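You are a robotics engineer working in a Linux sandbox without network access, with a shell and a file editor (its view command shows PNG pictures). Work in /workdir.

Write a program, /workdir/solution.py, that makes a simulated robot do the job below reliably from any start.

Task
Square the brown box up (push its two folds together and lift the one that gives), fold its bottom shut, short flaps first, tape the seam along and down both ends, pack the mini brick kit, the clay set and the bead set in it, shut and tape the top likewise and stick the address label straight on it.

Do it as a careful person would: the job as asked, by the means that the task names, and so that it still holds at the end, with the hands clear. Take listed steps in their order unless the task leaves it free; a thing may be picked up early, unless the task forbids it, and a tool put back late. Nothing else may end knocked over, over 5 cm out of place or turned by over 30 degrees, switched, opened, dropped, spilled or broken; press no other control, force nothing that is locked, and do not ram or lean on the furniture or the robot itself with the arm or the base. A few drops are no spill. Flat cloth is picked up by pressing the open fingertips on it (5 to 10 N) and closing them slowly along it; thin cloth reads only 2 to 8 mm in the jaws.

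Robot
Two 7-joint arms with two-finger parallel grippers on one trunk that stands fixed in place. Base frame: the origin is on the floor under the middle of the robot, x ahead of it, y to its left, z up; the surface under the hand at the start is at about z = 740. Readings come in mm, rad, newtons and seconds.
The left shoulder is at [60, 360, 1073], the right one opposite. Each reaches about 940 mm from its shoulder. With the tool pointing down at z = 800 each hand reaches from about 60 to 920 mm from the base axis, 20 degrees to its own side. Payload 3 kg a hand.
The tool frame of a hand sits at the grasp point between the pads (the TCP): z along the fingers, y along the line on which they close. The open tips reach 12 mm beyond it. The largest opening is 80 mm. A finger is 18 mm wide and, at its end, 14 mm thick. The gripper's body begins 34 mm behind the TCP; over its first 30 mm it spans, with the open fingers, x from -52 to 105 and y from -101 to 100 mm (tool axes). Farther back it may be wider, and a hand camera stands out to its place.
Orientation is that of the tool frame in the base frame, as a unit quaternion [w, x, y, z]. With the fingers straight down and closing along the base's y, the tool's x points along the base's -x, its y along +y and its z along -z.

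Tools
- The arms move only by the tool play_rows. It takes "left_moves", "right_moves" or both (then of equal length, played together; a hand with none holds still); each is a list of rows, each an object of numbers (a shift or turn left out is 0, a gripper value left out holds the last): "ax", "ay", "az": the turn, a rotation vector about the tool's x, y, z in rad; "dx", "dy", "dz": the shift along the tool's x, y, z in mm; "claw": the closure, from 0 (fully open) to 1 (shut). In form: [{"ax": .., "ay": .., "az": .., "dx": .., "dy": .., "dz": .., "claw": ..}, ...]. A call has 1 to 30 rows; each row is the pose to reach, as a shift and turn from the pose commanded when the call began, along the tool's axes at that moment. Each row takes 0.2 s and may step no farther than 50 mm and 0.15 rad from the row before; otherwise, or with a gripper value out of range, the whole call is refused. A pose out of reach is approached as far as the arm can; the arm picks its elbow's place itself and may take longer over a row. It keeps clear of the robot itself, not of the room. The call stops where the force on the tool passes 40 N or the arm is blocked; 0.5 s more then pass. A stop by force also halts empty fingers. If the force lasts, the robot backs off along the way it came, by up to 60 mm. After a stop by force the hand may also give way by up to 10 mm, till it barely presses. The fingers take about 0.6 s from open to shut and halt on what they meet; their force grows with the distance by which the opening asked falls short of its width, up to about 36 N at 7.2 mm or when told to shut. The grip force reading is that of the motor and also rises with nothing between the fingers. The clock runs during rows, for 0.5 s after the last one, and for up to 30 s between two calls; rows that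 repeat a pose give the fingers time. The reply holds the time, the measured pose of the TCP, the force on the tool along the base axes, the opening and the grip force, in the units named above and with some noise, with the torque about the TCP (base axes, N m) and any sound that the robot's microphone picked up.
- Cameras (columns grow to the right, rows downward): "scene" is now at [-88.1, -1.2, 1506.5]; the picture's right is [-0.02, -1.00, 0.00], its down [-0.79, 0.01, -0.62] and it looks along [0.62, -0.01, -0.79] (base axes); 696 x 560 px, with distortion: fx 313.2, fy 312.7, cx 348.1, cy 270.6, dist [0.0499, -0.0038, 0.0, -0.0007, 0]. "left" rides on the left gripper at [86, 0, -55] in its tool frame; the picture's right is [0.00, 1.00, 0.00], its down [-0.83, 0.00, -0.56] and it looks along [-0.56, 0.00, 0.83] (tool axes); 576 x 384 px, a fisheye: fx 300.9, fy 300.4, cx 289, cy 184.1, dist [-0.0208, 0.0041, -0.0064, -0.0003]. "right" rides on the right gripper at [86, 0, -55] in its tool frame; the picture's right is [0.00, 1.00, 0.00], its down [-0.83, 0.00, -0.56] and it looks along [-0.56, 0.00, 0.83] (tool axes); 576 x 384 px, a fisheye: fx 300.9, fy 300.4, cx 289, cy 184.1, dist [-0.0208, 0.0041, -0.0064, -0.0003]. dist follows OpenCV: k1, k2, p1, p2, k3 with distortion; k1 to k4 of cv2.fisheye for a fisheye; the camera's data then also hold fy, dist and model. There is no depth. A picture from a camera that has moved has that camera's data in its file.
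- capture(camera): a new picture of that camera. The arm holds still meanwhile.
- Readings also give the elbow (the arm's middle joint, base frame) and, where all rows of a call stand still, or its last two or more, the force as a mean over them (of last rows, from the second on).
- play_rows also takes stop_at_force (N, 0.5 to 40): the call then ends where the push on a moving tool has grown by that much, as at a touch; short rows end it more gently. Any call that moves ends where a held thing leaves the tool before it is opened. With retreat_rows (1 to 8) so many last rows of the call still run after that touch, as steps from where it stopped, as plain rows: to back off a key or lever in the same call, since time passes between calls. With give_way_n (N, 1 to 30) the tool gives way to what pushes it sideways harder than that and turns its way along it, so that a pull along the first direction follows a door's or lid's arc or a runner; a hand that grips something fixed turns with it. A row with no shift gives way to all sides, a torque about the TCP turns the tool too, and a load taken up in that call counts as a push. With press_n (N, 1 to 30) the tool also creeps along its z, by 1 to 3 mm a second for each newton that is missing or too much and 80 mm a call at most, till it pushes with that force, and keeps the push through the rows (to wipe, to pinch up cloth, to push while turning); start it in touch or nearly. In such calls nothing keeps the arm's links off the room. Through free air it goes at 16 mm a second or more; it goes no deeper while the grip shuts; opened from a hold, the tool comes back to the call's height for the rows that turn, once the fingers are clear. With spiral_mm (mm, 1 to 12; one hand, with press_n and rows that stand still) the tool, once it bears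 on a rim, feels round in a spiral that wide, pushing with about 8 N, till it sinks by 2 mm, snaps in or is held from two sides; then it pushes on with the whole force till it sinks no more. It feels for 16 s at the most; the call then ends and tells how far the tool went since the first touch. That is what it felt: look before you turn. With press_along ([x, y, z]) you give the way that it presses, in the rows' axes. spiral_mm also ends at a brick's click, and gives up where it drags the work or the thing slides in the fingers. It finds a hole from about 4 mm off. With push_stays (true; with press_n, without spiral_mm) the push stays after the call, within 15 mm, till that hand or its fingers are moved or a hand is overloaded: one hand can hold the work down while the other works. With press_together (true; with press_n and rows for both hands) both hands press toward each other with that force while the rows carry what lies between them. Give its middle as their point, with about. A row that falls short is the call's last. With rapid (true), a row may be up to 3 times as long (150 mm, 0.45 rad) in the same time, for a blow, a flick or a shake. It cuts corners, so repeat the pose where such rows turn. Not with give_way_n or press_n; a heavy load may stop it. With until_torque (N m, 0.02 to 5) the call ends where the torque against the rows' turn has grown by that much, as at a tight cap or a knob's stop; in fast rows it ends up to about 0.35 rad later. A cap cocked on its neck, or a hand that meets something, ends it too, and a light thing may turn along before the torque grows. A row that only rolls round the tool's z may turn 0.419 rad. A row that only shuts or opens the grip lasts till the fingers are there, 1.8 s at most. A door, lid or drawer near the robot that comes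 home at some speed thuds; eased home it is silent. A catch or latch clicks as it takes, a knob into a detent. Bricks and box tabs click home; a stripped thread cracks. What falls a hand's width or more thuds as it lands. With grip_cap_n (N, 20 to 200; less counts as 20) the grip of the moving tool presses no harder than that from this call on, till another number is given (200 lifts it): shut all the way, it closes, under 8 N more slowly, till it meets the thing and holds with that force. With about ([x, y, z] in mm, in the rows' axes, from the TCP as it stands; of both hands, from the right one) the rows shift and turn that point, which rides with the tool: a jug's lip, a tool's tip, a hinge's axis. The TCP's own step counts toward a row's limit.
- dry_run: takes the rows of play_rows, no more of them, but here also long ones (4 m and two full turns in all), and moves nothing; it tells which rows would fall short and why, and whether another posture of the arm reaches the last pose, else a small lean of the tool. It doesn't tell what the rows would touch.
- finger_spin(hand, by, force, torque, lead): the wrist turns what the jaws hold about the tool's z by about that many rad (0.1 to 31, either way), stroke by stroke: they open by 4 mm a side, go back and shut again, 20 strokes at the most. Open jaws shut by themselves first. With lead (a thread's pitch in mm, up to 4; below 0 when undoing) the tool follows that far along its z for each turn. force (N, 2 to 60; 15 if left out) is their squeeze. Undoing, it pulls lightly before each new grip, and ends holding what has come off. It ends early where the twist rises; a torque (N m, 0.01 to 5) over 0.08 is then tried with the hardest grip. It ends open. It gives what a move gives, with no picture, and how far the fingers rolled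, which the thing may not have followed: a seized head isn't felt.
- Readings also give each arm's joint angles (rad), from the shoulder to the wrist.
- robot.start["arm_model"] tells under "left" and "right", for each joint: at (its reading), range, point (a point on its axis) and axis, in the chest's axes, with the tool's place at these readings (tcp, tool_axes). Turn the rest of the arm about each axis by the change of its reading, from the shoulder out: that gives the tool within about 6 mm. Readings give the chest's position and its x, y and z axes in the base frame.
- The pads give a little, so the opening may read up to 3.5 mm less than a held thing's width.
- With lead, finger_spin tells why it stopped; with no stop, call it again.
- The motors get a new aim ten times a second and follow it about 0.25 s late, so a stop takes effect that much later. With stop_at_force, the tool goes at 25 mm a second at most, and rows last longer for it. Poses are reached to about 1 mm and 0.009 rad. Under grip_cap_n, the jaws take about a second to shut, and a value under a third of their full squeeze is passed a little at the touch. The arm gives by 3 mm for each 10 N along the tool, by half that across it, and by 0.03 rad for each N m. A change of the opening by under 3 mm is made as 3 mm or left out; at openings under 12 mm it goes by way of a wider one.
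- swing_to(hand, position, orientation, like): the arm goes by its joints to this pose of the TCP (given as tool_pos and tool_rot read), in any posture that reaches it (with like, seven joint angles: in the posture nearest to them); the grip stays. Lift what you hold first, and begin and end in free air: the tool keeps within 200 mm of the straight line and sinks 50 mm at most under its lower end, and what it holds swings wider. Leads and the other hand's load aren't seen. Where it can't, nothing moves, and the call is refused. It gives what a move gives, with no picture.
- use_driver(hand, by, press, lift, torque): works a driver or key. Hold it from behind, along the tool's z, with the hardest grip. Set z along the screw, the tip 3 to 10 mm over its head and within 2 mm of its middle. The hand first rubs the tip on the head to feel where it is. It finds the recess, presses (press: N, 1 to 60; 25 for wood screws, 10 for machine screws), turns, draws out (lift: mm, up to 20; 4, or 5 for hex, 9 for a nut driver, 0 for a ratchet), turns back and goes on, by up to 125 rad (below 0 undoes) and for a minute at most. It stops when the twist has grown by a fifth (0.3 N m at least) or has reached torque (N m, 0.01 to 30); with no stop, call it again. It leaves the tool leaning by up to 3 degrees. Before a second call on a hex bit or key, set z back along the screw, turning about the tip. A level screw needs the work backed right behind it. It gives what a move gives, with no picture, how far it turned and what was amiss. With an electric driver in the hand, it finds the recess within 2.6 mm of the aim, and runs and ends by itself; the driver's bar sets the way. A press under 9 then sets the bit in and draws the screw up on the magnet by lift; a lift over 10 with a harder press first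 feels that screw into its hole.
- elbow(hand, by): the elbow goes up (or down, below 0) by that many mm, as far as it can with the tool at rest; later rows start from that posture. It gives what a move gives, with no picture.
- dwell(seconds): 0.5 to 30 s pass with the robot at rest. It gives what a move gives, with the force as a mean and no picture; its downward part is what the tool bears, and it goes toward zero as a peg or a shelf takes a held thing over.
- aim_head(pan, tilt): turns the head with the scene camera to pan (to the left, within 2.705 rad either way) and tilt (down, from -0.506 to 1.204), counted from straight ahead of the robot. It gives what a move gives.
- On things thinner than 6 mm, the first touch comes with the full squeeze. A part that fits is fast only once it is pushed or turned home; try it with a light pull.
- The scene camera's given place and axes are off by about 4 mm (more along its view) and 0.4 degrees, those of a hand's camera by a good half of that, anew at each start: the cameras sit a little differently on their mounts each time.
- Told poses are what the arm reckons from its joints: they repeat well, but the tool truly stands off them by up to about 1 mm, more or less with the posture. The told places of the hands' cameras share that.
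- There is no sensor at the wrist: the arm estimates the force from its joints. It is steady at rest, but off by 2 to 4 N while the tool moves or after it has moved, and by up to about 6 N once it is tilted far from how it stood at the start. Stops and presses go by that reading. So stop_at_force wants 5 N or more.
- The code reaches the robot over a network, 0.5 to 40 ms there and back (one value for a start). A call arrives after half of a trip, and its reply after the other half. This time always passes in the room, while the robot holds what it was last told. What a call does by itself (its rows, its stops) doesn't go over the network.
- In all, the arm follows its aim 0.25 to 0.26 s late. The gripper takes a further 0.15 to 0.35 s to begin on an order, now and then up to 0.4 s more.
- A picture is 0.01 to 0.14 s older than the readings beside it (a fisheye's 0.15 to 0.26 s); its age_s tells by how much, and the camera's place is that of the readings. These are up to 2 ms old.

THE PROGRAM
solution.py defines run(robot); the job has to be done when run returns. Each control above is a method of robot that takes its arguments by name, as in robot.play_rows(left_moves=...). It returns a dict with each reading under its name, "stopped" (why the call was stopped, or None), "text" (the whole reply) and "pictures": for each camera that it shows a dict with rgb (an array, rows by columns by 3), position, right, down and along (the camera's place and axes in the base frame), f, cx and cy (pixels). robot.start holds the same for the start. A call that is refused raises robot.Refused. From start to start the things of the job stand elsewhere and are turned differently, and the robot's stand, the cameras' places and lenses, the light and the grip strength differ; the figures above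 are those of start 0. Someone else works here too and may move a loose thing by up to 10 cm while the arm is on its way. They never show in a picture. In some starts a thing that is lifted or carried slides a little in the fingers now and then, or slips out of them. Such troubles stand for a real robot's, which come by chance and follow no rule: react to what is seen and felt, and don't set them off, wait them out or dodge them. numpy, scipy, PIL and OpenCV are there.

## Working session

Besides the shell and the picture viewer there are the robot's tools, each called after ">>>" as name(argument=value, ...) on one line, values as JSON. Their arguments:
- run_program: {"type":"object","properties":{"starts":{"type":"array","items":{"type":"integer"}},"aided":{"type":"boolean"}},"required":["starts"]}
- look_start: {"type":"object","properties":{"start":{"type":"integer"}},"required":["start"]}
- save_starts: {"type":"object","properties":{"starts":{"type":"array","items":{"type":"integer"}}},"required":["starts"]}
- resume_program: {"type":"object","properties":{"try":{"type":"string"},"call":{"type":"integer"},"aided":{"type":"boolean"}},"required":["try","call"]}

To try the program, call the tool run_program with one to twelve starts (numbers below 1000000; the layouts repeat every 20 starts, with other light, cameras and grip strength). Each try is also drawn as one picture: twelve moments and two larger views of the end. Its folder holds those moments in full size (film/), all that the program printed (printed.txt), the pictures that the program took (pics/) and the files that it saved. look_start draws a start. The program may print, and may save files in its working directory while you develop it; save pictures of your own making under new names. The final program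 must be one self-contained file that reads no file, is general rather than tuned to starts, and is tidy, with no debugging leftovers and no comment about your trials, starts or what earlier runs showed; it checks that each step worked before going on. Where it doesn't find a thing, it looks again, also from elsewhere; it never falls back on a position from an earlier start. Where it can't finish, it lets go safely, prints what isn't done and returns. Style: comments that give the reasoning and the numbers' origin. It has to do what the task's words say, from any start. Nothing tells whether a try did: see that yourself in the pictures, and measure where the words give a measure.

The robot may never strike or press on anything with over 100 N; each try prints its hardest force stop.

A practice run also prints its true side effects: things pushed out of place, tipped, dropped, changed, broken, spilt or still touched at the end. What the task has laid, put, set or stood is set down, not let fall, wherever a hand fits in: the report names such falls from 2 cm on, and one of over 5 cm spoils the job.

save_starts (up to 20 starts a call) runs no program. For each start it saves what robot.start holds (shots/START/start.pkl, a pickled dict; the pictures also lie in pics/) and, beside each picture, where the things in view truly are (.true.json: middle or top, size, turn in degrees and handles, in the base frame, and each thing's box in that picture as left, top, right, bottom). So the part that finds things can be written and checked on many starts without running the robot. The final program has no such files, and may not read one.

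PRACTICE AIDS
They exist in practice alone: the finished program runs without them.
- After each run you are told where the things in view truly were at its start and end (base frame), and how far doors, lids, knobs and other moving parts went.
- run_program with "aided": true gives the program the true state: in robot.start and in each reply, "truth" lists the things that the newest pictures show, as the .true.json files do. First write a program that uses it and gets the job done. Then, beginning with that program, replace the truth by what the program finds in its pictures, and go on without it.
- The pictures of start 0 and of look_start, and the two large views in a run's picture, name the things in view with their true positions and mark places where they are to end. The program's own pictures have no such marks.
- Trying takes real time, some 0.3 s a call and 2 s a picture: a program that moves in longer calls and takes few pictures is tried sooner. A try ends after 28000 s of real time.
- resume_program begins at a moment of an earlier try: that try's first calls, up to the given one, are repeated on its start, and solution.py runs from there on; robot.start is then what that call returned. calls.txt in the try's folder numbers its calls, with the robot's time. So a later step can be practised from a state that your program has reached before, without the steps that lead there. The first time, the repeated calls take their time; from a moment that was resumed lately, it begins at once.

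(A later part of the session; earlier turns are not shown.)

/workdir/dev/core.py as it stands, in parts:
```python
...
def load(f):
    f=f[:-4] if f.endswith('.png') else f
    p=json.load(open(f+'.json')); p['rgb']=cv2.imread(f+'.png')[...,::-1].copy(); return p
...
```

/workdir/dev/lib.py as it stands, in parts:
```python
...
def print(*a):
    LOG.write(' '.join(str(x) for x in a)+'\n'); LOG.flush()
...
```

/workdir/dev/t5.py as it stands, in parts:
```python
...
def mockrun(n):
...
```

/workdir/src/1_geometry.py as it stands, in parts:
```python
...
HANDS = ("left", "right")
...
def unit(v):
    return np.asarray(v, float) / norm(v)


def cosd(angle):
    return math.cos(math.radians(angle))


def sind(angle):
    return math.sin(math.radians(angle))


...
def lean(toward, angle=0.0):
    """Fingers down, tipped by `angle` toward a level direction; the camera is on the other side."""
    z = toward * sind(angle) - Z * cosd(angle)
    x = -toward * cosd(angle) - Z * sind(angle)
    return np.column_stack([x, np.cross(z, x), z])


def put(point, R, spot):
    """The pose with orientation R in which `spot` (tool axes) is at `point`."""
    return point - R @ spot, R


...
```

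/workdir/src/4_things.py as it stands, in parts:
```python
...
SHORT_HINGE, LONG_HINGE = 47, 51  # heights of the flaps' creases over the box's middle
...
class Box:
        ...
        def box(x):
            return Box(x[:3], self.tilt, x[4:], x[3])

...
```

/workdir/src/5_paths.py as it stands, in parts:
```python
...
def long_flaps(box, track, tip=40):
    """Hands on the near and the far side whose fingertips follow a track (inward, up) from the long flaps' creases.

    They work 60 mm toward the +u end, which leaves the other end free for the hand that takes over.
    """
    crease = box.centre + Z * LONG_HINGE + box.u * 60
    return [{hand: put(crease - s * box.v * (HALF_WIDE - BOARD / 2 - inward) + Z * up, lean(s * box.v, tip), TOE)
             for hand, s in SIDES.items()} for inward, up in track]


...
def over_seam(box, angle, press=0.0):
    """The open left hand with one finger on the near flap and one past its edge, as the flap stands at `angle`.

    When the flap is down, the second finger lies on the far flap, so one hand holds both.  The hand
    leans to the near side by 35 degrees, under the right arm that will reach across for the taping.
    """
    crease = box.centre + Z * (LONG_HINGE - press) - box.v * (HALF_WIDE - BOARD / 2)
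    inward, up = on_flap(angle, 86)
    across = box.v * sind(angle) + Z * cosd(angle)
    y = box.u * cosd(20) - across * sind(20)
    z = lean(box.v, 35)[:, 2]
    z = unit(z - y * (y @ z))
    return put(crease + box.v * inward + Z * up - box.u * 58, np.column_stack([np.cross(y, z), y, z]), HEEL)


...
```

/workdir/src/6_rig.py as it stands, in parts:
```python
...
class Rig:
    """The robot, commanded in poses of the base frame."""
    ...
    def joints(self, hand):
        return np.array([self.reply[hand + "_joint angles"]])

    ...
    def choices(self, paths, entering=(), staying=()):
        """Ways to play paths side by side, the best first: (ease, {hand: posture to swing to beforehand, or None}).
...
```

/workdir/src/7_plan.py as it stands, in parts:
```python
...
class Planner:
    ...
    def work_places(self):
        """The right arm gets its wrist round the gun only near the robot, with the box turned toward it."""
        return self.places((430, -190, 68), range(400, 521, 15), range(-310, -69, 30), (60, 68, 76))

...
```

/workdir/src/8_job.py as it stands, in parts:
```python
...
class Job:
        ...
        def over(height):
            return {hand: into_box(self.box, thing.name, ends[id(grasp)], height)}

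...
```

```bash
cd /workdir; cat src/8_job*
```

```text
# ---------------------------------------------------------------------------------- the job
class Job:
    """The steps of the task.  Each looks again before it touches, and checks what it has done."""

    def __init__(self, robot):
        self.rig = Rig(robot)
        self.flat = Thing("brown box", "brown", [brick((-FLAT_LONG, FLAT_LONG), (-FLAT_WIDE, FLAT_WIDE), (0, 9))])
        self.sets = [set_of(name) for name in SETS]  # those that are not packed yet
        self.gun = Thing("tape gun", "red", GUN_RED, GUN_BODY)
        self.label, self.leaflet = Label(), Leaflet()
        self.box = self.edge = None

    @property
    def fixed(self):
        return [thing for thing in (self.gun, self.label, self.leaflet) if thing.place is not None]

    @property
    def plan(self):
        return Planner(self.rig, self.edge, self.gun, self.fixed, self.sets)

    # ------------------------------------------------------------------------------ looking
    def home(self, *hands, shift=(0, 0, 0)):
        self.rig.enter({hand: [shifted(HOME[hand], shift)] for hand in hands or HANDS}, claw=0)

    def search(self, things):
        """Looks for the things from above, and from other places till they are all found."""
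        for shift in ((0, 0, 0), (-90, 70, 40), (90, -70, 40), (60, 130, 0), (-60, -130, 0)):
            self.home(shift=shift)
            views = self.rig.look("scene", *HANDS)
            self.edge = self.edge or table_edge(views[0])
            things = [thing for thing in things if not thing.find(views)]
            if not set(things) - {self.leaflet}:
                return
        raise Trouble(f"the {things[0].name} was not found")

    def survey(self):
        self.rig.call("aim_head", pan=-0.25, tilt=0.95)
        self.search([self.flat, *self.sets, self.gun, self.label, self.leaflet])

    def still_there(self, thing, *cameras):
        """Looks from close by.  Tells whether the thing is near enough to where it was for the hands to go on."""
        before = thing.place
        if not thing.find(self.rig.look(*cameras)):
            self.search([thing])
            return False
        return norm((thing.place - before)[:2]) < 15 and abs(wrap(thing.place[2] - before[2])) < 8

    def see_box(self, *cameras, loose=5.0):
        """Fits the box to new pictures.  Tells how far it is from where it was taken to be."""
        views, before = self.rig.look(*cameras), self.box
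        box, match = before.refit(views, loose=loose)
        for dx, dy in sorted(itertools.product(range(-100, 101, 50), repeat=2), key=norm)[1:]:
            if match > 0.55:
                break
            box, match = max((box, match), before.moved(before.place + (dx, dy, 0)).refit(views, 30, loose),
                             key=lambda pair: pair[1])
        if match < 0.35:
            raise Trouble("the box does not stand as it should")
        self.box = box
        return norm((box.place - before.place) * (1, 1, 2))

    # ------------------------------------------------------------------------------ the sets
    def take(self, thing, onward):
        """Picks a set up with the hand that can also follow onward(grasp).  Gives the hand and its grasp."""
        width = SETS[thing.name][2]
        for _ in range(5):
            others = Obstacles([other for other in self.sets + self.fixed if other is not thing])
            options = []
            for hand, grasp in itertools.product(HANDS, set_grasps(thing)):
                pose = grasp_at(thing.place, grasp)
                path = {hand: [pose, raised(pose, 1010), *onward(grasp)]}
                room = others.room(swept([pose], hand_points(width + 14)))
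                options.append((min(self.plan.ease(path), 0.3) + min(room - 4, 0) / 10, hand, grasp, path))
            _, hand, grasp, path = max(options, key=lambda option: option[0])
            self.home(*set(HANDS) - {hand})
            self.rig.enter(path, claw=0)
            self.rig.go({hand: shifted(grasp_at(thing.place, grasp), Z * 75)})
            if not self.still_there(thing, hand):
                continue
            pose = grasp_at(thing.place, grasp)
            try:
                self.rig.go({hand: shifted(pose, Z * 25)}, claw=1 - (width + 14) / 80)
                self.rig.go({hand: pose}, 10)
            except Stopped:
                self.rig.go({hand: shifted(pose, Z * 75)})
                continue
            self.rig.grip(hand, 1)
            self.rig.go({hand: shifted(pose, Z * 20)}, 10)
            if abs(self.rig.opening(hand) - width) < 6:
                return hand, grasp
            self.rig.go({hand: pose}, 10)
            self.rig.grip(hand, 0)
        raise Trouble(f"the {thing.name} could not be picked up")

    def let_go(self, hand, room):
        """Opens the fingers by `room` mm."""
        self.rig.grip(hand, max(0, 1 - (self.rig.opening(hand) + room) / 80))

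    def make_room(self, points):
        """Sets aside the sets that lie among the points."""
        for thing in self.sets:
            if Obstacles([thing]).room(points) < Planner.ROOM:
                place = self.plan.aside(thing, np.vstack([points, self.box_points()]))
                hand, grasp = self.take(thing, lambda grasp: [grasp_at(place, grasp)])
                start, pose = self.rig.aim[hand], grasp_at(place, grasp)
                self.rig.move({hand: [raised(start, 875), raised(pose, 875), shifted(pose, Z * 12)]}, 25)
                self.rig.go({hand: shifted(pose, Z * 0.5)}, 5)
                self.let_go(hand, 14)
                self.rig.go({hand: shifted(pose, Z * 75)})
                thing.place = place

    def box_points(self):
        return edge_points(self.box.parts() if self.box else placed(self.flat.shape, self.flat.place), 20)

    def pack(self):
        self.splay()
        while self.sets:
            self.pack_set(self.sets[0])
            self.sets.pop(0)

    def splay(self):
        rig = self.rig
        self.approach(lambda: both(splay(self.box)), 0.5)
        poses = splay(self.box)
        rig.move(both(poses[:3]), 25)
        rig.move(both(poses[3:]), 7)
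        self.box.flaps[6:] = -87

    def pack_set(self, thing):
        rig = self.rig
        ends = {}

        def onward(grasp):
            way = {end: [into_box(self.box, thing.name, end, height) for height in (190, 0)] for end in (1, -1)}
            ends[id(grasp)] = min(way, key=lambda end: norm(rotvec(way[end][0][1].T @ grasp_at(thing.place, grasp)[1])))
            return way[ends[id(grasp)]]

        self.see_box("scene", *HANDS)
        hand, grasp = self.take(thing, onward)
        width = rig.opening(hand)

        def over(height):
            return {hand: into_box(self.box, thing.name, ends[id(grasp)], height)}

        rig.move({hand: [raised(rig.aim[hand], 1010), raised(over(0)[hand], 1010)]}, 35)
        rig.go(over(75), 25)
        rig.go(over(12), 15)
        rig.feel(over, lambda: rig.force(hand)[2], 5, np.arange(9, -7, -2.0))
        if rig.opening(hand) < width - 6:
            raise Trouble(f"the {thing.name} slipped out of the fingers")
        self.let_go(hand, 9)
        rig.go(over(110), 25)

    # ------------------------------------------------------------------------------ squaring
    def slide(self, goal):
        """Slides the flat box under the fingertips of both hands."""
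        rig, place = self.rig, self.flat.place
        rig.enter(both([on_flat(place, 100), on_flat(place, 0), on_flat(goal, 0)]), claw=0.2)
        rig.go(on_flat(place, 100))
        if not self.still_there(self.flat, "scene", *HANDS):
            return
        place = self.flat.place
        rig.go(on_flat(place, 12), 30)
        height = rig.feel(lambda height: on_flat(place, height), lambda: min(rig.force(hand)[2] for hand in HANDS),
                          7, np.arange(6, -9, -1.5))
        if height is not None:
            rig.move(both([on_flat(place + (goal - place) * share, height) for share in (0.25, 0.5, 0.75, 1)]), 8)
            self.flat.place = goal
        rig.go(on_flat(self.flat.place, 100), 25)
        self.still_there(self.flat, "scene", *HANDS)

    def reach_folds(self):
        """Brings the hands over the two folds, after making room for them."""
        for _ in range(6):
            place = self.plan.flat_place(self.flat.place)
            self.make_room(Planner.flat_points(place))
            if norm(place - self.flat.place) > 1:
                self.slide(place)
                continue
            self.rig.enter(opening_up(place), claw=0.4)
            self.rig.go(at_folds(place, 8, 100))
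            if self.still_there(self.flat, "scene", *HANDS):
                return
        raise Trouble("there is no room to square the box")

    def squeeze(self, u):
        """The force with which the hands press toward each other."""
        return (self.rig.force("left") - self.rig.force("right")) @ u / 2

    def open_up(self):
        """Pushes the folds together and lifts the right one, till the box stands open."""
        rig, place = self.rig, self.flat.place
        u = heading(place[2])
        rig.move(both([at_folds(place, 8, 20), at_folds(place, 8, 0)]), 20)
        free = self.squeeze(u)
        gap = rig.feel(lambda gap: at_folds(place, gap, 0), lambda: self.squeeze(u), 9, np.arange(4, -9, -0.8))
        if gap is None:
            raise Trouble("the hands did not meet the box's folds")
        overlap = -2 * gap
        touch = overlap - 0.35 * (self.squeeze(u) - free)  # the two hands give 0.35 mm a newton
        rig.move(both([folds(place, 0, overlap, height) for height in (0, 15, 30, 45, 65)]), 8)
        # Flat, the walls lie dead on each other.  Off the table they part at 20 to 30 N, and the force drops.
        most = 0
        for extra in np.arange(2, 17, 2.0):
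            rig.go(folds(place, 0, overlap + extra, 65))
            most = max(most, self.squeeze(u) - free)
            if self.squeeze(u) - free < 0.6 * most:
                break
        rig.move(both([folds(place, angle, touch + 1.5) for angle in range(28, 89, 5)]), 10)
        self.box = opened(place)

    def set_creases(self):
        """Shears the box well past square, so that its creases spring back to square and no farther."""
        rig, box = self.rig, self.box
        way = overfold(box)
        rig.go({"right": shifted(way[0], Z * 12)}, 8)
        rise = rig.feel(lambda rise: {"right": shifted(way[0], Z * rise)}, lambda: rig.force("right")[2], 8,
                        np.arange(8, -9, -2.0)) or 0
        away = shifted(rig.aim["left"], box.u * 20 + Z * 30)
        rig.move({"left": [away, (away[0] + box.u * 90 + Z * 240, away[1])]}, 35)
        way = [shifted(pose, Z * rise) for pose in way]
        rig.move({"right": way}, 7)
        rig.call("dwell", seconds=6)
        rig.move({"right": way[::-1]}, 9)
        rig.move({"right": [shifted(way[0], Z * 10 - box.u * 12), shifted(way[0], Z * 130 - box.u * 30)]}, 25)

    def square(self):
        self.reach_folds()
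        self.open_up()
        self.set_creases()
        self.see_box("scene", *HANDS)

    # ------------------------------------------------------------------------------ turning the box
    def approach(self, paths, claw):
        """Brings the hands to the start of paths(), and again if the box is then seen to have been moved."""
        for _ in range(4):
            planned = paths()
            self.make_room(sweep(planned))
            self.rig.enter(planned, claw)
            self.rig.go({hand: path[0] for hand, path in planned.items()})
            if self.see_box("scene", *HANDS) < 20:
                return
        raise Trouble("the box keeps moving")

    def carry(self, planned):
        """Takes the box by its end walls and sets it down as planned."""
        rig = self.rig

        def way():
            return Carry(self.box, planned.goal, planned.roll)

        self.make_room(Planner.carry_points(planned))
        self.approach(lambda: way().whole(), Carry.CLAW)
        carry = way()
        rig.move(both(carry.arrive()), 25)
        gap = rig.feel(lambda gap: carry.hands(0, gap), lambda: self.squeeze(carry.box.u), 8, np.arange(4, -12, -1.5))
        if gap is None:
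            raise Trouble("the hands did not meet the box's ends")
        rig.go(carry.hands(0, gap, height=carry.LIFT), 20)
        rig.move(both(carry.travel(gap)), 25)
        rise = rig.feel(lambda rise: carry.hands(1, gap, rise), lambda: sum(rig.force(hand)[2] for hand in HANDS), 6,
                        np.arange(6, -9, -2.0))
        rise = (rise or 0) + 1
        rig.move(both([carry.hands(1, 3, rise), carry.hands(1, 12, rise)]), 4)
        rig.move(both(carry.leave()[1:]), 30)
        self.box = self.box.moved(carry.goal.place, carry.goal.tilt)
        self.see_box("scene", *HANDS)

    def turn_bottom_up(self):
        self.carry(self.plan.to_bottom_work(self.box))

    def lay_down(self):
        self.carry(self.plan.to_side(self.box))

    def stand_up(self):
        self.carry(self.plan.to_upright(self.box))

    def bring_near(self):
        """Draws the upright box to its work place by one flap."""
        rig, goal = self.rig, self.plan.top_work(self.box)

        def way(hand, end):
            boxes = [self.box.moved(self.box.place + (goal.place - self.box.place) * share) for share in np.linspace(0, 1, 5)]
            return {hand: [pinch_flap(self.box, hand, end, 70)] + [pinch_flap(box, hand, end) for box in boxes]}

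        hand, end = max(itertools.product(HANDS, (1, -1)), key=lambda grip: self.plan.ease(way(*grip)))
        self.make_room(self.plan.work_points(goal))
        self.home(*set(HANDS) - {hand})
        self.approach(lambda: way(hand, end), 0.3)
        path = way(hand, end)[hand]
        rig.move({hand: path[:2]}, 20)
        rig.grip(hand, 1)
        rig.move({hand: path[2:]}, 10)
        rig.grip(hand, 0.5)
        rig.go({hand: shifted(path[-1], Z * 70)}, 25)
        self.box = self.box.moved(goal.place)

    # ------------------------------------------------------------------------------ the flaps
    def fold_short_flaps(self):
        """Folds both short flaps in as far as there is room under them, so that they stay down."""
        rig, empty = self.rig, self.box.tilt == 180
        track = SHORT_TRACK + (DEEP_TRACK if empty else [(34, -16)])
        self.approach(lambda: both(short_flaps(self.box, track)), 0)
        poses = short_flaps(self.box, track)
        rig.move(both(poses[:2]), 25)
        rig.move(both(poses[2:]), 6)
        rig.call("dwell", seconds=1.5)
        rig.move(both(poses[:6:-1] + short_flaps(self.box, [(35, 0), (35, 60)])), 12)
        self.box.flaps[self.box.upper][:2] = 95 if empty else 67

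    def hold_down(self, hand, pose, force):
        """Lowers a hand from a few mm over pose(0) till it presses with that force."""
        rig = self.rig
        for depth in np.arange(-3, 10, 1.2):
            rig.go({hand: pose(depth)})
            if rig.force(hand)[2] - self.unloaded[hand] > force:
                return

    def unload(self, *hands):
        """Notes what the hands' force readings are in free air."""
        self.unloaded = {**getattr(self, "unloaded", {}), **{hand: self.rig.force(hand)[2] for hand in hands}}

    def fold_bottom_long_flaps(self):
        """Folds both long flaps at once, since one hand alone would push the light box away."""
        rig = self.rig
        self.approach(lambda: both(long_flaps(self.box, LONG_TRACK)), 0.7)
        poses = long_flaps(self.box, LONG_TRACK)
        rig.move(both(poses[:2]), 25)
        self.unload(*HANDS)
        rig.move(both(poses[2:]), 6)
        self.hold_down("right", lambda depth: long_flaps(self.box, [(46, 2 - depth)])[0]["right"], 13)
        rig.move(only("left", poses[-2:1:-1] + poses[:1]), 12)

    def fold_top_long_flaps(self):
        """The left hand holds the short flaps down while the right one brings the far flap over them."""
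        rig, box = self.rig, self.box
        scoop = long_flaps(box, SCOOP_TRACK, 25)
        rig.enter({"left": [over_short_flaps(box, height) for height in (60, 2)] + [over_short_flaps(box, 2)] * (len(scoop) - 1),
                   "right": [scoop[0]["right"]] + [pose["right"] for pose in scoop]}, 0, hands=["left"])
        rig.go({"left": over_short_flaps(box, 55)})
        rig.go({"left": over_short_flaps(box, 0)}, 7)
        for hand in ("right", "left"):
            rig.enter(only(hand, scoop), 0.7)
            rig.move(only(hand, scoop[:2]), 30)
            self.unload(hand)
            rig.move(only(hand, scoop[2:]), 8)
            if hand == "right":
                self.hold_down("right", lambda depth: long_flaps(box, [(46, 2 - depth)], 25)[0]["right"], 16)
                rig.go({"right": long_flaps(box, [(46, 0)])[0]["right"]}) if False else None
                rig.go({"left": over_short_flaps(box, 110)}, 20)
        rig.move(only("left", scoop[-2:-5:-1] + long_flaps(box, LONG_TRACK[:1], 25)), 12)

    def hand_over(self):
        """The left hand takes over both long flaps from the right one."""
        rig, box = self.rig, self.box
        rig.enter(taping(box, self.gun.place), 0, hands=["left"])
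        rig.go({"left": shifted(over_seam(box, 30), Z * 30)})
        self.unload("left")
        rig.move({"left": [over_seam(box, angle) for angle in range(30, 86, 5)]}, 7)
        self.hold_down("left", lambda depth: over_seam(box, 90, depth), 14)
        rig.go({"right": shifted(rig.aim["right"], Z * 45 + box.v * 25)}, 12)
        self.hold_down("left", lambda depth: over_seam(box, 90, depth + 3), 18)
        box.flaps[box.upper] = 90

    # ------------------------------------------------------------------------------ taping
    def fetch_gun(self):
        rig = self.rig
        for _ in range(5):
            paths = taping(self.box, self.gun.place)
            paths["left"][0] = paths["left"][1]
            rig.enter(paths, 0.2, hands=["right"], staying=["left"])
            rig.go({"right": shifted(grasp_at(self.gun.place, PLAIN_GRASP), Z * 110)})
            before = self.gun.place
            if not self.gun.find(rig.look("right")):
                rig.go({"right": raised(rig.aim["right"], rig.TRAVEL)})
                self.gun.find(rig.look("right", "scene"))
                continue
            if norm(self.gun.place - before) > 15:
                continue
            pose = grasp_at(self.gun.place, PLAIN_GRASP)
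            rig.go({"right": shifted(pose, Z * 40)})
            rig.go({"right": pose}, 15)
            rig.grip("right", 1)
            if abs(rig.opening("right") - 22) < 4:
                return
            rig.grip("right", 0.2)
        raise Trouble("the tape gun could not be picked up")

    def roll(self, stations, rest, sunk):
        """Runs the roller through stations (along, up, facing, pitch) on the box's faces, pressing with 8 N.

        `facing` is the way the face looks: 0 toward +u, 90 up, 180 toward -u.  The hand is aimed past the
        face by what it gives under that force.  `sunk` is how far the face has been felt to lie below
        its nominal place; the new value is returned.
        """
        rig, box = self.rig, self.box
        for along, up, facing, pitch in stations:
            normal = box.u * cosd(facing) + Z * sind(facing)
            roller = box.top - box.u * along + Z * up
            pose = shifted(gun_pose(box, PLAIN_GRASP, along, up, pitch), normal * (ROLLER_RADIUS - sunk))
            swing = np.cross(box.v, roller + normal * ROLLER_RADIUS - pose[0])
            give = 0.25 * normal + 3e-5 * swing * (swing @ normal)  # mm a newton: straight, and by 0.03 rad a N m
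            rig.go({"right": shifted(pose, -8 * give)}, 9)
            sunk += np.clip((8 - (rig.force("right") - rest) @ normal) * (give @ normal) * 0.6, -2, 1.5)
        return sunk

    def start_tape(self):
        """Lays the tape up the first end and far enough along the seam to hold the flaps."""
        rig = self.rig
        rig.move({"right": taping(self.box, self.gun.place)["right"][3:5]}, 40)
        self.see_box("scene", loose=1.0)
        box = self.box
        rig.move({"right": [gun_pose(box, PLAIN_GRASP, along, -55, 92) for along in (-165, -147)]}, 25)
        self.rest = rig.force("right")
        along = rig.feel(lambda along: {"right": gun_pose(box, PLAIN_GRASP, along, -55, 92)},
                         lambda: rig.force("right") @ box.u, 5, np.arange(-141, -114, 2.5))
        if along is None:
            raise Trouble("the tape gun did not meet the box")
        # The roller's measured place on the wall tells where the box is, better than the cameras do.
        tcp, R = rig.pose("right")
        roller = tcp + R @ PLAIN_GRASP[1].T @ (GUN_ROLLER - GUN_GRIP)
        error = (roller - box.top) @ box.u - HALF_LONG - ROLLER_RADIUS
        self.box = box.moved(box.place + (*box.u[:2] * error, 0))
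        self.roll([(-HALF_LONG, up, 0, 92) for up in (-55, -55, -40, -25, -12, 0)], self.rest, 1)
        self.sunk = self.roll([(-HALF_LONG, 0, facing, 92 - facing / 15) for facing in (22, 45, 68, 90)]
                              + [(along, 0, 90, 80) for along in (-112, -100, -88, -75, -62)], self.rest, 0)

    def make_way(self):
        """The tape holds the flaps now, so the left hand moves off the seam and only keeps the box in place."""
        rig, box = self.rig, self.box
        rig.move({"left": [over_seam(box, 90, -12), beside_seam(box, 18), beside_seam(box, 8)]}, 12)
        self.unload("left")
        self.hold_down("left", lambda depth: beside_seam(box, -depth), 16)

    def finish_tape(self):
        stations = np.linspace(-45, HALF_LONG, 11)
        sunk = self.roll([(along, 0, 90, np.interp(along, (-62, HALF_LONG), (80, 42))) for along in stations],
                         self.rest, self.sunk)
        self.sunk = self.roll([(HALF_LONG, 0, facing, 42 - (facing - 90) / 9) for facing in (112, 135, 158, 180)]
                              + [(HALF_LONG, up, 180, 30) for up in (-12, -25, -40, -52, -62)], self.rest, min(sunk, 1))

    def cut_tape(self):
        rig, box = self.rig, self.box
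        rig.sounds = ""
        for pitch in range(35, 66, 5):
            self.sunk = self.roll([(HALF_LONG, -62, 180, pitch)], self.rest, self.sunk)
            if "snap" in rig.sounds:
                break
        rig.move({"right": [gun_pose(box, PLAIN_GRASP, 165, -62, pitch), gun_pose(box, PLAIN_GRASP, 180, 80, 55)]}, 15)

    def return_gun(self):
        rig = self.rig
        pose = grasp_at(self.gun.place, PLAIN_GRASP)
        rig.go({"left": beside_seam(self.box, 60)}, 15)
        rig.move({"right": [raised(pose, rig.aim["right"][0][2]), shifted(pose, Z * 15)]}, 40)
        rig.feel(lambda height: {"right": shifted(pose, Z * height)}, lambda: rig.force("right")[2], 5,
                 np.arange(6, -5, -2.0))
        rig.grip("right", 0.2)
        rig.go({"right": shifted(pose, Z * 110)}, 30)

    def steps(self):
        tape = [self.hand_over, self.fetch_gun, self.start_tape, self.make_way, self.finish_tape, self.cut_tape, self.return_gun]
        return [self.survey, self.reach_folds, self.open_up, self.set_creases, lambda: self.see_box("scene", *HANDS),
                self.turn_bottom_up, self.fold_short_flaps, self.fold_bottom_long_flaps, *tape,
                self.lay_down, self.stand_up, self.bring_near, self.splay,
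                *[lambda: (self.pack_set(self.sets[0]), self.sets.pop(0))] * 3,
                self.fold_short_flaps, self.fold_top_long_flaps, *tape]
```

View /workdir/start0/pics/000_scene.png

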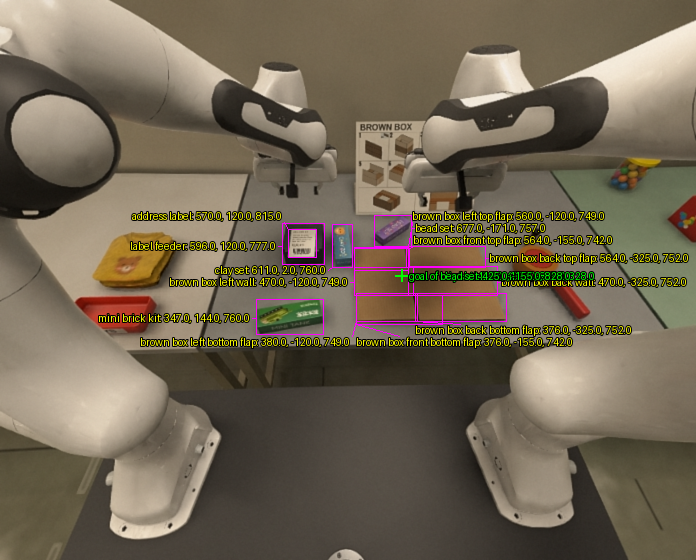

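```bash
cd /workdir; cat dev/t7.py; cat dev/survey.py; cat dev/mk.sh; ls runs | tail -30; cat dev/e11.py | head -120
```

```text
exec(open('/workdir/dev/t3.py').read().split("if __name__")[0])
L,th=world(7); rig=Rig(Mock(7)); T=list(th.values()); AL,AR=rig.arms['left'],rig.arms['right']
def hold(box,yaw,tip,along):
    y=box.u*cosd(yaw)-box.v*sind(yaw); z=lean(np.cross(y,Z),tip)[:,2]
    return put(box.top+box.u*along,np.column_stack([np.cross(y,z),y,z]),HEEL)
def rights(box,gun,grasp):
    take=grasp_at(gun,grasp)
    run=[gun_pose(box,grasp,*s) for s in((-185,110,90),(-165,-55,92),(-135,-55,92),(-135,0,90),(-62,12,80),(123,12,42),(135,0,35),(135,-60,30),(150,-60,60),(170,80,55))]
    pre=[raised(take,1130),take,raised(take,run[0][0][2])]
    a=subdivide({'r':pre+run[:5]},40,.14)['r']; b=subdivide({'r':run[4:]},40,.14)['r']
    q=AR.postures(a[0],200); e,Q=AR.follow(q,a+b); k=e>.1
    Q=Q[:,k]; C,r=AR.balls(Q[:len(a)].reshape(-1,7)); C=C.reshape(len(a),-1,len(r),3)
    return e[k],Q,(C,r)
if __name__=='__main__':
  for tilt in(180,0):
   for pl in((415,-190,68),(430,-130,68),(460,-190,68),(460,-190,55),(430,-250,75)):
    box=Box(pl,tilt); o=f'{tilt} {pl}'
    for gp in(0,-20,20):
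        e,Q,B=rights(box,T[4].place,(GUN_GRIP,lean(X,gp))); o+=f' | gp{gp} n{len(e)}'
        if not len(e): continue
        for yaw,tip,along in((20,35,-58),(20,42,-58),(-20,35,-50),(-20,42,-50)):
            q=AL.postures(hold(box,yaw,tip,along)); el,_=AL.follow(q,[hold(box,yaw,tip,along)]); q=q[el>.15]; c,r=AL.balls(q)
            g=gaps((np.broadcast_to(c,(len(B[0]),*c.shape)),r),B).max(0); o+=f' {g.max():.0f}/{(g>45).sum()}'
    print(o,flush=True)
import pickle
def run(robot):
    g=Rig(robot); g.call('aim_head',pan=-0.25,tilt=0.95)
    g.enter({h:[HOME[h]] for h in HANDS})
    out=[]
    for c in ('scene','left','right'):
        g.look(c); out.append({k:v for k,v in g.reply.items()})
    pickle.dump((robot.start['arm_model'],out),open('survey.pkl','wb'))
#!/bin/bash
cd /workdir; cat dev/lib.py "$@" > solution.py; date +%T
002_start1
003_start7
004_start7
005_start7
006_start7
007_start7
008_start7
009_start7
010_start7
011_start7
012_start7
013_start7
014_start7
015_start7
016_start7
017_start7
018_start7
019_start7
020_start14
020_start15
020_start3
020_start4
020_start6
def run(robot):
    g=Rig(robot); g.cap('scene')
    c,u,v,w=boxframe(g); hz=c[2]+47
    def say(t):
        T=g.T; print(t,'L',g.force('left'),'R',g.force('right'),T['brown box']['centre'],' '.join(f"{k[0]}={T[f'brown box {k} bottom flap']['now']:.0f}" for k in('back','front','left','right')),T['brown box left wall']['now'])
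    def tip(s,a,b,t,e=-9): return at(c+s*w*(86.75-a)+Z*(51+b),lean(-s*w,t),V(e,0,12))+(0.3,)
    def run(L,**kw): return g.path(left=[tip(1,*x) for x in L],right=[tip(-1,*x) for x in L],**kw)
    g.path(left=[(V(480,-50,1080),turn(Z,-90)@DOWN)],right=[(V(430,-330,1080),DOWN)])
    run([(10,110,0,9),(6,48,0,9)]); say('in')
    for ph in(20,45,70,90,110,130,145):
        run([(-46*sind(ph)+2*cosd(ph),46*cosd(ph)+2*sind(ph),0,9)],step=6); say(f'out {ph}')
        if g.force('right')[2]>22: break
    run([(-30,0,0,9),(-25,60,0,9)],step=10); g.dwell(1); say('released'); g.cap('scene')
    run([(-120,70,15),(-110,-10,15)],step=20); say('outside')
    for ph in(-85,-65,-45,-25,0,25,45):
        r=np.interp(ph,[-85,0],[72,60])
        run([(r*sind(ph)-2,r*cosd(ph),15)],step=8); say(f'back {ph}')
        if ph in(25,): run([(-40,60,15)],step=10); say('   rest'); break
    run([(-30,100,0)])
    g.path(left=[(V(480,-30,1080),turn(Z,-90)@DOWN)],right=[(V(430,-330,1080),DOWN)])
    c,u,v,w=boxframe(g)
    def tips(a,b): return {h:(V(c[0],c[1],hz+b+12)+s*Y*(123.5-a+54),DOWN,0) for h,s in(('left',1),('right',-1))}
    def run2(L,**kw): return g.path(left=[tips(*x)['left'] for x in L],right=[tips(*x)['right'] for x in L],**kw)
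    run2([(-20,130),(-8,55)]); run2([(8,54),(22,46),(33,30),(37,12),(37,0),(35,-15)],step=8); say('short')
    run2([(37,0),(37,50)],step=10); say('rest')
    run2([(37,0),(35,-15)],step=10); g.dwell(25); say('held')
    run2([(37,0),(37,50)],step=10); say('rest'); g.cap('scene'); g.dwell(5); say('later')
```

```bash
cd /workdir; python - <<'E'
import re
p='src/5_paths.py'; s=open(p).read()
s=s.replace("""    They work 60 mm toward the +u end, which leaves the other end free for the hand that takes over.
    \"\"\"
    crease = box.centre + Z * LONG_HINGE + box.u * 60""","""    They work 60 mm toward the -u end, which keeps the right arm away from the left one when that takes over.
    \"\"\"
    crease = box.centre + Z * LONG_HINGE - box.u * 60""")
s=s.replace("""    y = box.u * cosd(20) - across * sind(20)
    z = lean(box.v, 35)[:, 2]
    z = unit(z - y * (y @ z))
    return put(crease + box.v * inward + Z * up - box.u * 58,""","""    y = box.u * cosd(20) + across * sind(20)
    z = lean(box.v * cosd(20) - box.u * sind(20), 38)[:, 2]
    z = unit(z - y * (y @ z))
    return put(crease + box.v * inward + Z * up - box.u * 52,""")
s=s.replace("leans to the near side by 35 degrees","leans to the near side by 38 degrees")
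open(p,'w').write(s)
p='src/7_plan.py'; s=open(p).read()
s=s.replace("range(400, 521, 15), range(-310, -69, 30), (60, 68, 76))","range(400, 521, 15), range(-310, -69, 30), (52, 60, 68, 76))")
open(p,'w').write(s)
E
export OMP_NUM_THREADS=1; (time python dev/t5.py "[7,0,9]") > /tmp/a.txt 2>&1 & (time python dev/t5.py "[2,4,1]") > /tmp/b.txt 2>&1; wait; cat /tmp/a.txt /tmp/b.txt
```

```text
 7 [ 430 -190   68] [ 480 -200   90] [ 430 -190   68] FAIL 19 <lambda>: the arms find no posture for the next step line 76 | sim 289s swings 7 cpu 12
 0 [ 430 -190   68] [ 460 -200   90] [ 430 -190   68] brL clL(room -1) beR gap22=-20 FAIL 23 fold_top_long_flaps: the arms find no posture for the next step line 338 | sim 381s swings 12 cpu 12
 9 slide[0. 0. 8.] [ 415 -160   68] [ 480 -170   90] [ 430 -190   68] gap18=27 FAIL 19 <lambda>: the arms find no posture for the next step line 76 | sim 302s swings 7 cpu 25

real	0m49.178s
user	0m48.566s
sys	0m0.344s
 2 clL slide[-30.  30.   0.] [ 430 -190   68] [ 480 -140   90] [ 430 -190   68] FAIL 19 <lambda>: the arms find no posture for the next step line 76 | sim 324s swings 8 cpu 14
 4 [ 475 -190   68] FAIL 8 hand_over: the arms find no posture for the next step line 356 | sim 109s swings 2 cpu 8
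 1 [ 430 -190   68] [ 480 -140   90] [ 430 -190   68] FAIL 19 <lambda>: the arms find no posture for the next step line 76 | sim 295s swings 12 cpu 10

real	0m32.536s
user	0m31.894s
sys	0m0.314s
```

```bash
cd /workdir; sed -n 76p src/8_job.py; cat > /tmp/dbg.py <<'E'
exec(open('/workdir/dev/t5.py').read().split("if __name__")[0] + '')
E
cat > /tmp/dbg.py <<'E'
src=open('/workdir/dev/t5.py').read().rsplit("if __name__",1)[0]
exec(src)
e0=Rig.enter
def enter(s,paths,claw=None,hands=HANDS,staying=()):
    try: return e0(s,paths,claw,hands,staying)
    except Trouble:
        above={h for h in hands if h in paths}
        print('enter fail',{h:[p[0].round() for p in v][:6] for h,v in paths.items()},{h:(s.aim[h][0].round(),s.joints(h).round(1)) for h in HANDS})
        print([round(c[0],2) for c in s.choices(paths,above,staying)[:5]],{h:round(s.choices({h:paths[h]})[0][0],2) for h in paths})
        raise
Rig.enter=enter
for n in eval(sys.argv[1]): mockrun(n)
E
export OMP_NUM_THREADS=1; python /tmp/dbg.py "[7,0]" > /tmp/a.txt 2>&1 & python /tmp/dbg.py "[4,1]"; wait; cat /tmp/a.txt
```

```text
            self.rig.enter(path, claw=0)
enter fail {'left': [array([ 417., -227., 1013.]), array([ 455., -238.,  944.]), array([ 455., -238.,  944.]), array([ 455., -238.,  944.]), array([ 455., -238.,  944.]), array([ 455., -238.,  944.])], 'right': [array([ 639., -578., 1100.]), array([ 639., -578., 1100.]), array([ 639., -578.,  769.]), array([ 639., -578., 1225.]), array([ 557.,   13., 1225.]), array([ 552.,    0., 1064.])]} {'left': (array([ 317., -191., 1130.]), array([[-0.5, -1.3,  1.3,  2.1,  1.1,  0.9,  0.2]])), 'right': (array([ 504., -266.,  932.]), array([[ 0.5,  0.3, -0.4,  2.1,  0.4,  1.5, -2.9]]))}
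[np.float64(-0.25), np.float64(-0.25), np.float64(-0.25), np.float64(-0.25), np.float64(-0.25)] {'left': np.float64(0.49), 'right': np.float64(0.1)}
 4 [ 475 -190   68] FAIL 8 hand_over: the arms find no posture for the next step line 5 | sim 109s swings 2 cpu 8
enter fail {'right': [array([340., 155., 781.]), array([ 340.,  155., 1010.]), array([ 404., -180.,  994.]), array([ 404., -180.,  804.])]} {'left': (array([ 490.,  120., 1130.]), array([[-0.3, -0. ,  0.8,  1.9,  0.2,  1.6,  0.4]])), 'right': (array([ 539., -234., 1130.]), array([[-1.6,  0.5,  2.1,  2.1, -0.4,  1.3, -2.2]]))}
[np.float64(-0.77), np.float64(-0.78), np.float64(-0.78), np.float64(-0.8), np.float64(-0.87)] {'right': np.float64(0.43)}
 1 [ 430 -190   68] [ 480 -140   90] [ 430 -190   68] FAIL 19 <lambda>: the arms find no posture for the next step line 5 | sim 295s swings 12 cpu 9
enter fail {'right': [array([314., 197., 781.]), array([ 314.,  197., 1010.]), array([ 404., -180.,  994.]), array([ 404., -180.,  804.])]} {'left': (array([ 490.,  120., 1130.]), array([[-1.3, -0.6,  1.4,  1.8,  0.6,  1.8,  0. ]])), 'right': (array([ 539., -234., 1130.]), array([[-1.6,  0.5,  2.1,  2.1, -0.4,  1.3, -2.2]]))}
[np.float64(-1.06), np.float64(-1.06), np.float64(-1.06), np.float64(-1.06), np.float64(-1.06)] {'right': np.float64(0.43)}
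 7 [ 430 -190   68] [ 480 -200   90] [ 430 -190   68] FAIL 19 <lambda>: the arms find no posture for the next step line 5 | sim 289s swings 7 cpu 10
enter fail {'left': [array([ 379., -170.,  908.]), array([ 379., -170.,  850.]), array([ 379., -170.,  850.]), array([ 379., -170.,  850.]), array([ 379., -170.,  850.]), array([ 379., -170.,  850.])], 'right': [array([ 607., -326.,  961.]), array([ 607., -326.,  961.]), array([ 604., -325.,  839.]), array([ 564., -309.,  837.]), array([ 564., -309.,  865.]), array([ 551., -304.,  891.])]} {'left': (array([ 483.,  -59., 1130.]), array([[-0.3,  0.2,  1.2,  1.8, -0.2,  1.3,  0.6]])), 'right': (array([ 377., -321.,  912.]), array([[-1.1, -1.5,  1.4,  2.8,  1.4,  1.6, -0.4]]))}
[np.float64(-1.0), np.float64(-1.0), np.float64(-1.0), np.float64(-1.0), np.float64(-1.0)] {'left': np.float64(0.5), 'right': np.float64(0.5)}
 0 [ 430 -190   68] [ 460 -200   90] [ 430 -190   68] brL clL(room -1) beR gap22=-20 FAIL 23 fold_top_long_flaps: the arms find no posture for the next step line 5 | sim 381s swings 12 cpu 11
```

```bash
cd /workdir; sed -n 1,60p dev/lib.py; tail -5 runs/019_start7/calls.txt; head -5 runs/019_start7/calls.txt; ls runs/019_start7; python - <<'E'
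import json
d=json.load(open('/workdir/shots/0/pics/000_scene.true.json'))
for t in d['things']: print({k:v for k,v in t.items() if k not in('box',)})
E
```

```text
import math, time
import numpy as np, cv2
from scipy.spatial.transform import Rotation as Rot
LOG=open('log.txt','w')
def print(*a):
    LOG.write(' '.join(str(x) for x in a)+'\n'); LOG.flush()
np.set_printoptions(suppress=True,precision=1,linewidth=200)
rad=math.radians
X,Y,Z=np.eye(3)
def V(*a): return np.array(a,float)
def unit(v):
    v=np.asarray(v,float); return v/np.linalg.norm(v)
def q2R(q): return Rot.from_quat([q[1],q[2],q[3],q[0]]).as_matrix()
def R2q(R):
    q=Rot.from_matrix(R).as_quat(); return [float(q[3]),float(q[0]),float(q[1]),float(q[2])]
def frame(z,x):
    z=unit(z); x=np.asarray(x,float); x=unit(x-z*(x@z)); return np.column_stack([x,np.cross(z,x),z])
def turn(axis,deg): return Rot.from_rotvec(unit(axis)*rad(deg)).as_matrix()
def rotvec(R): return Rot.from_matrix(R).as_rotvec()
DOWN=frame([0,0,-1],[-1,0,0])
CAMP=np.array([86,0,-55.]); CAMR=np.column_stack([[0,1,0],unit([-.8269,0,-.5624]),unit([-.5624,0,.8269])])
def lookpose(eye,target,camside):
    eye=np.array(eye,float); along=unit(np.array(target,float)-eye); down=-np.asarray(camside,float); down=unit(down-along*(down@along))
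    C=np.column_stack([np.cross(down,along),down,along]); R=C@CAMR.T
    return eye-R@CAMP,R
def project(pic,P):
    P=np.asarray(P,float); d=P-np.array(pic['position']); x,y,z=d@np.array(pic['right']),d@np.array(pic['down']),d@np.array(pic['along'])
    k=pic['dist']
    if pic['model']=='fisheye':
        r=np.hypot(x,y)+1e-9; t=np.arctan2(r,z); t2=t*t; s=t*(1+t2*(k[0]+t2*(k[1]+t2*(k[2]+t2*k[3]))))/r; u,v=x*s,y*s
    else:
        z=np.maximum(z,1e-3); x,y=x/z,y/z; r2=x*x+y*y; s=1+r2*(k[0]+r2*(k[1]+r2*k[4]))
        u=x*s+2*k[2]*x*y+k[3]*(r2+2*x*x); v=y*s+k[2]*(r2+2*y*y)+2*k[3]*x*y
    return np.stack([pic['f']*u+pic['cx'],pic['fy']*v+pic['cy']],-1)
def rays(pic,uv):
    uv=np.asarray(uv,float).reshape(-1,2); k=np.array(pic['dist'],float)
    if pic['model']=='fisheye':
        u=(uv[:,0]-pic['cx'])/pic['f']; v=(uv[:,1]-pic['cy'])/pic['fy']; r=np.hypot(u,v)+1e-9; t=r.copy()
        for _ in range(8):
            t2=t*t; t=r/(1+t2*(k[0]+t2*(k[1]+t2*(k[2]+t2*k[3]))))
        d=np.stack([u/r*np.sin(t),v/r*np.sin(t),np.cos(t)],-1)
    else:
        K=np.array([[pic['f'],0,pic['cx']],[0,pic['fy'],pic['cy']],[0,0,1]]); n=cv2.undistortPoints(uv[:,None],K,k)[:,0]
        d=np.c_[n,np.ones(len(n))]; d/=np.linalg.norm(d,axis=1)[:,None]
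    return d@np.array([pic['right'],pic['down'],pic['along']])
def between(a,b,step,dang):
    (p0,R0),(p1,R1)=a[:2],b[:2]; w=rotvec(R0.T@R1)
    n=max(1,math.ceil(np.linalg.norm(p1-p0)/step-1e-6),math.ceil(np.linalg.norm(w)/dang-1e-6))
    return n,w
class Rig:
    def __init__(s,robot):
        s.r=robot; s.last=robot.start; s.cmd={h:s.pose(h) for h in('left','right')}; s.T={}; s.note(robot.start); s.calls=0
    def note(s,r):
        for t in r.get('truth',[]) or []: s.T[t['name']]=t
    def pose(s,h): return np.array(s.last[h+'_tool_pos']),q2R(s.last[h+'_tool_rot'])
    def force(s,h): return np.array(s.last[h+'_ft_force'])
    def width(s,h): return s.last[h+'_grip_width']
    def path(s,step=45,dang=.13,claws=None,**kw):
        """left=[(p,R),...], right=[...]: waypoints, matched one to one"""
        ways={h:[(np.array(w[0],float),w[1])+tuple(w[2:]) for w in kw.pop(h)] for h in('left','right') if h in kw}
93 130.6 s play_rows
94 156.1 s dwell
95 157.8 s play_rows
96 157.8 s capture
97 163.3 s dwell
1 3.1 s play_rows
2 6.6 s play_rows
3 7.3 s play_rows
4 8.1 s play_rows
5 8.8 s play_rows
calls.txt
film
film.png
log.txt
pics
printed.txt
solution.py
{'name': 'brown box', 'centre': [470.0, -155.0, 742.0], 'size': [240.0, 101.0, 4.0], 'yaw': -90.0, 'tilt': 0, 'foot_top_z': [740.0, 743.0]}
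{'name': 'mini brick kit', 'centre': [347.0, 144.0, 760.0], 'size': [170.0, 56.0, 40.0], 'yaw': 100.0, 'tilt': 0, 'foot_top_z': [740.0, 780.0]}
{'name': 'brown box inside', 'top': [425.0, -155.0, 828.0], 'size': [228.0, 158.0], 'yaw': -90.0}
{'name': 'clay set', 'centre': [611.0, 2.0, 760.0], 'size': [150.0, 52.0, 40.0], 'yaw': -175.0, 'tilt': 0, 'foot_top_z': [740.0, 780.0]}
{'name': 'bead set', 'centre': [677.0, -171.0, 757.0], 'size': [130.0, 40.0, 34.0], 'yaw': 130.0, 'tilt': 0, 'foot_top_z': [740.0, 774.0]}
{'name': 'address label', 'centre': [570.0, 120.0, 815.0], 'size': [76.0, 114.0, 0.0], 'yaw': -90.0, 'tilt': 0, 'foot_top_z': [814.0, 816.0]}
{'name': 'label feeder', 'centre': [596.0, 120.0, 777.0], 'size': [120.0, 118.0, 75.0], 'yaw': -90.0, 'tilt': 0, 'foot_top_z': [740.0, 815.0]}
{'name': 'brown box back wall', 'centre': [470.0, -325.0, 752.0], 'moves': 'turns', 'axis': [-1.0, 0.0, 0.0], 'pivot': [470.0, -445.0, 750.0], 'now': 178.0, 'shut_open': [90.0, 0.0]}
{'name': 'brown box left wall', 'centre': [470.0, -120.0, 749.0], 'moves': 'turns', 'axis': [-1.0, 0.0, 0.0], 'pivot': [470.0, -205.0, 750.0], 'now': 2.0, 'shut_open': [90.0, 0.0]}
{'name': 'brown box back bottom flap', 'centre': [376.0, -325.0, 752.0], 'handles': [[342.0, -364.0, 752.0]], 'moves': 'turns', 'axis': [0.0, -1.0, 0.0], 'pivot': [419.0, -325.0, 752.0], 'now': 0.0, 'shut_open': [90.0, 0.0]}
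{'name': 'brown box back top flap', 'centre': [564.0, -325.0, 752.0], 'handles': [[599.0, -325.0, 752.0]], 'moves': 'turns', 'axis': [0.0, 1.0, 0.0], 'pivot': [521.0, -325.0, 752.0], 'now': 0.0, 'shut_open': [90.0, 0.0]}
{'name': 'brown box front bottom flap', 'centre': [376.0, -155.0, 742.0], 'handles': [[341.0, -116.0, 742.0]], 'moves': 'turns', 'axis': [0.0, 1.0, 0.0], 'pivot': [419.0, -155.0, 742.0], 'now': 0.0, 'shut_open': [90.0, 0.0]}
{'name': 'brown box front top flap', 'centre': [564.0, -155.0, 742.0], 'handles': [[599.0, -155.0, 742.0]], 'moves': 'turns', 'axis': [0.0, -1.0, 0.0], 'pivot': [521.0, -155.0, 742.0], 'now': 0.0, 'shut_open': [90.0, 0.0]}
{'name': 'brown box left bottom flap', 'centre': [380.0, -120.0, 749.0], 'handles': [[345.0, -147.0, 750.0]], 'moves': 'turns', 'axis': [0.0, -1.0, 0.03], 'pivot': [423.0, -120.0, 749.0], 'now': 0.0, 'shut_open': [90.0, 0.0]}
{'name': 'brown box left top flap', 'centre': [560.0, -120.0, 749.0], 'handles': [[595.0, -120.0, 749.0]], 'moves': 'turns', 'axis': [0.0, 1.0, -0.03], 'pivot': [517.0, -120.0, 749.0], 'now': 0.0, 'shut_open': [90.0, 0.0]}
```

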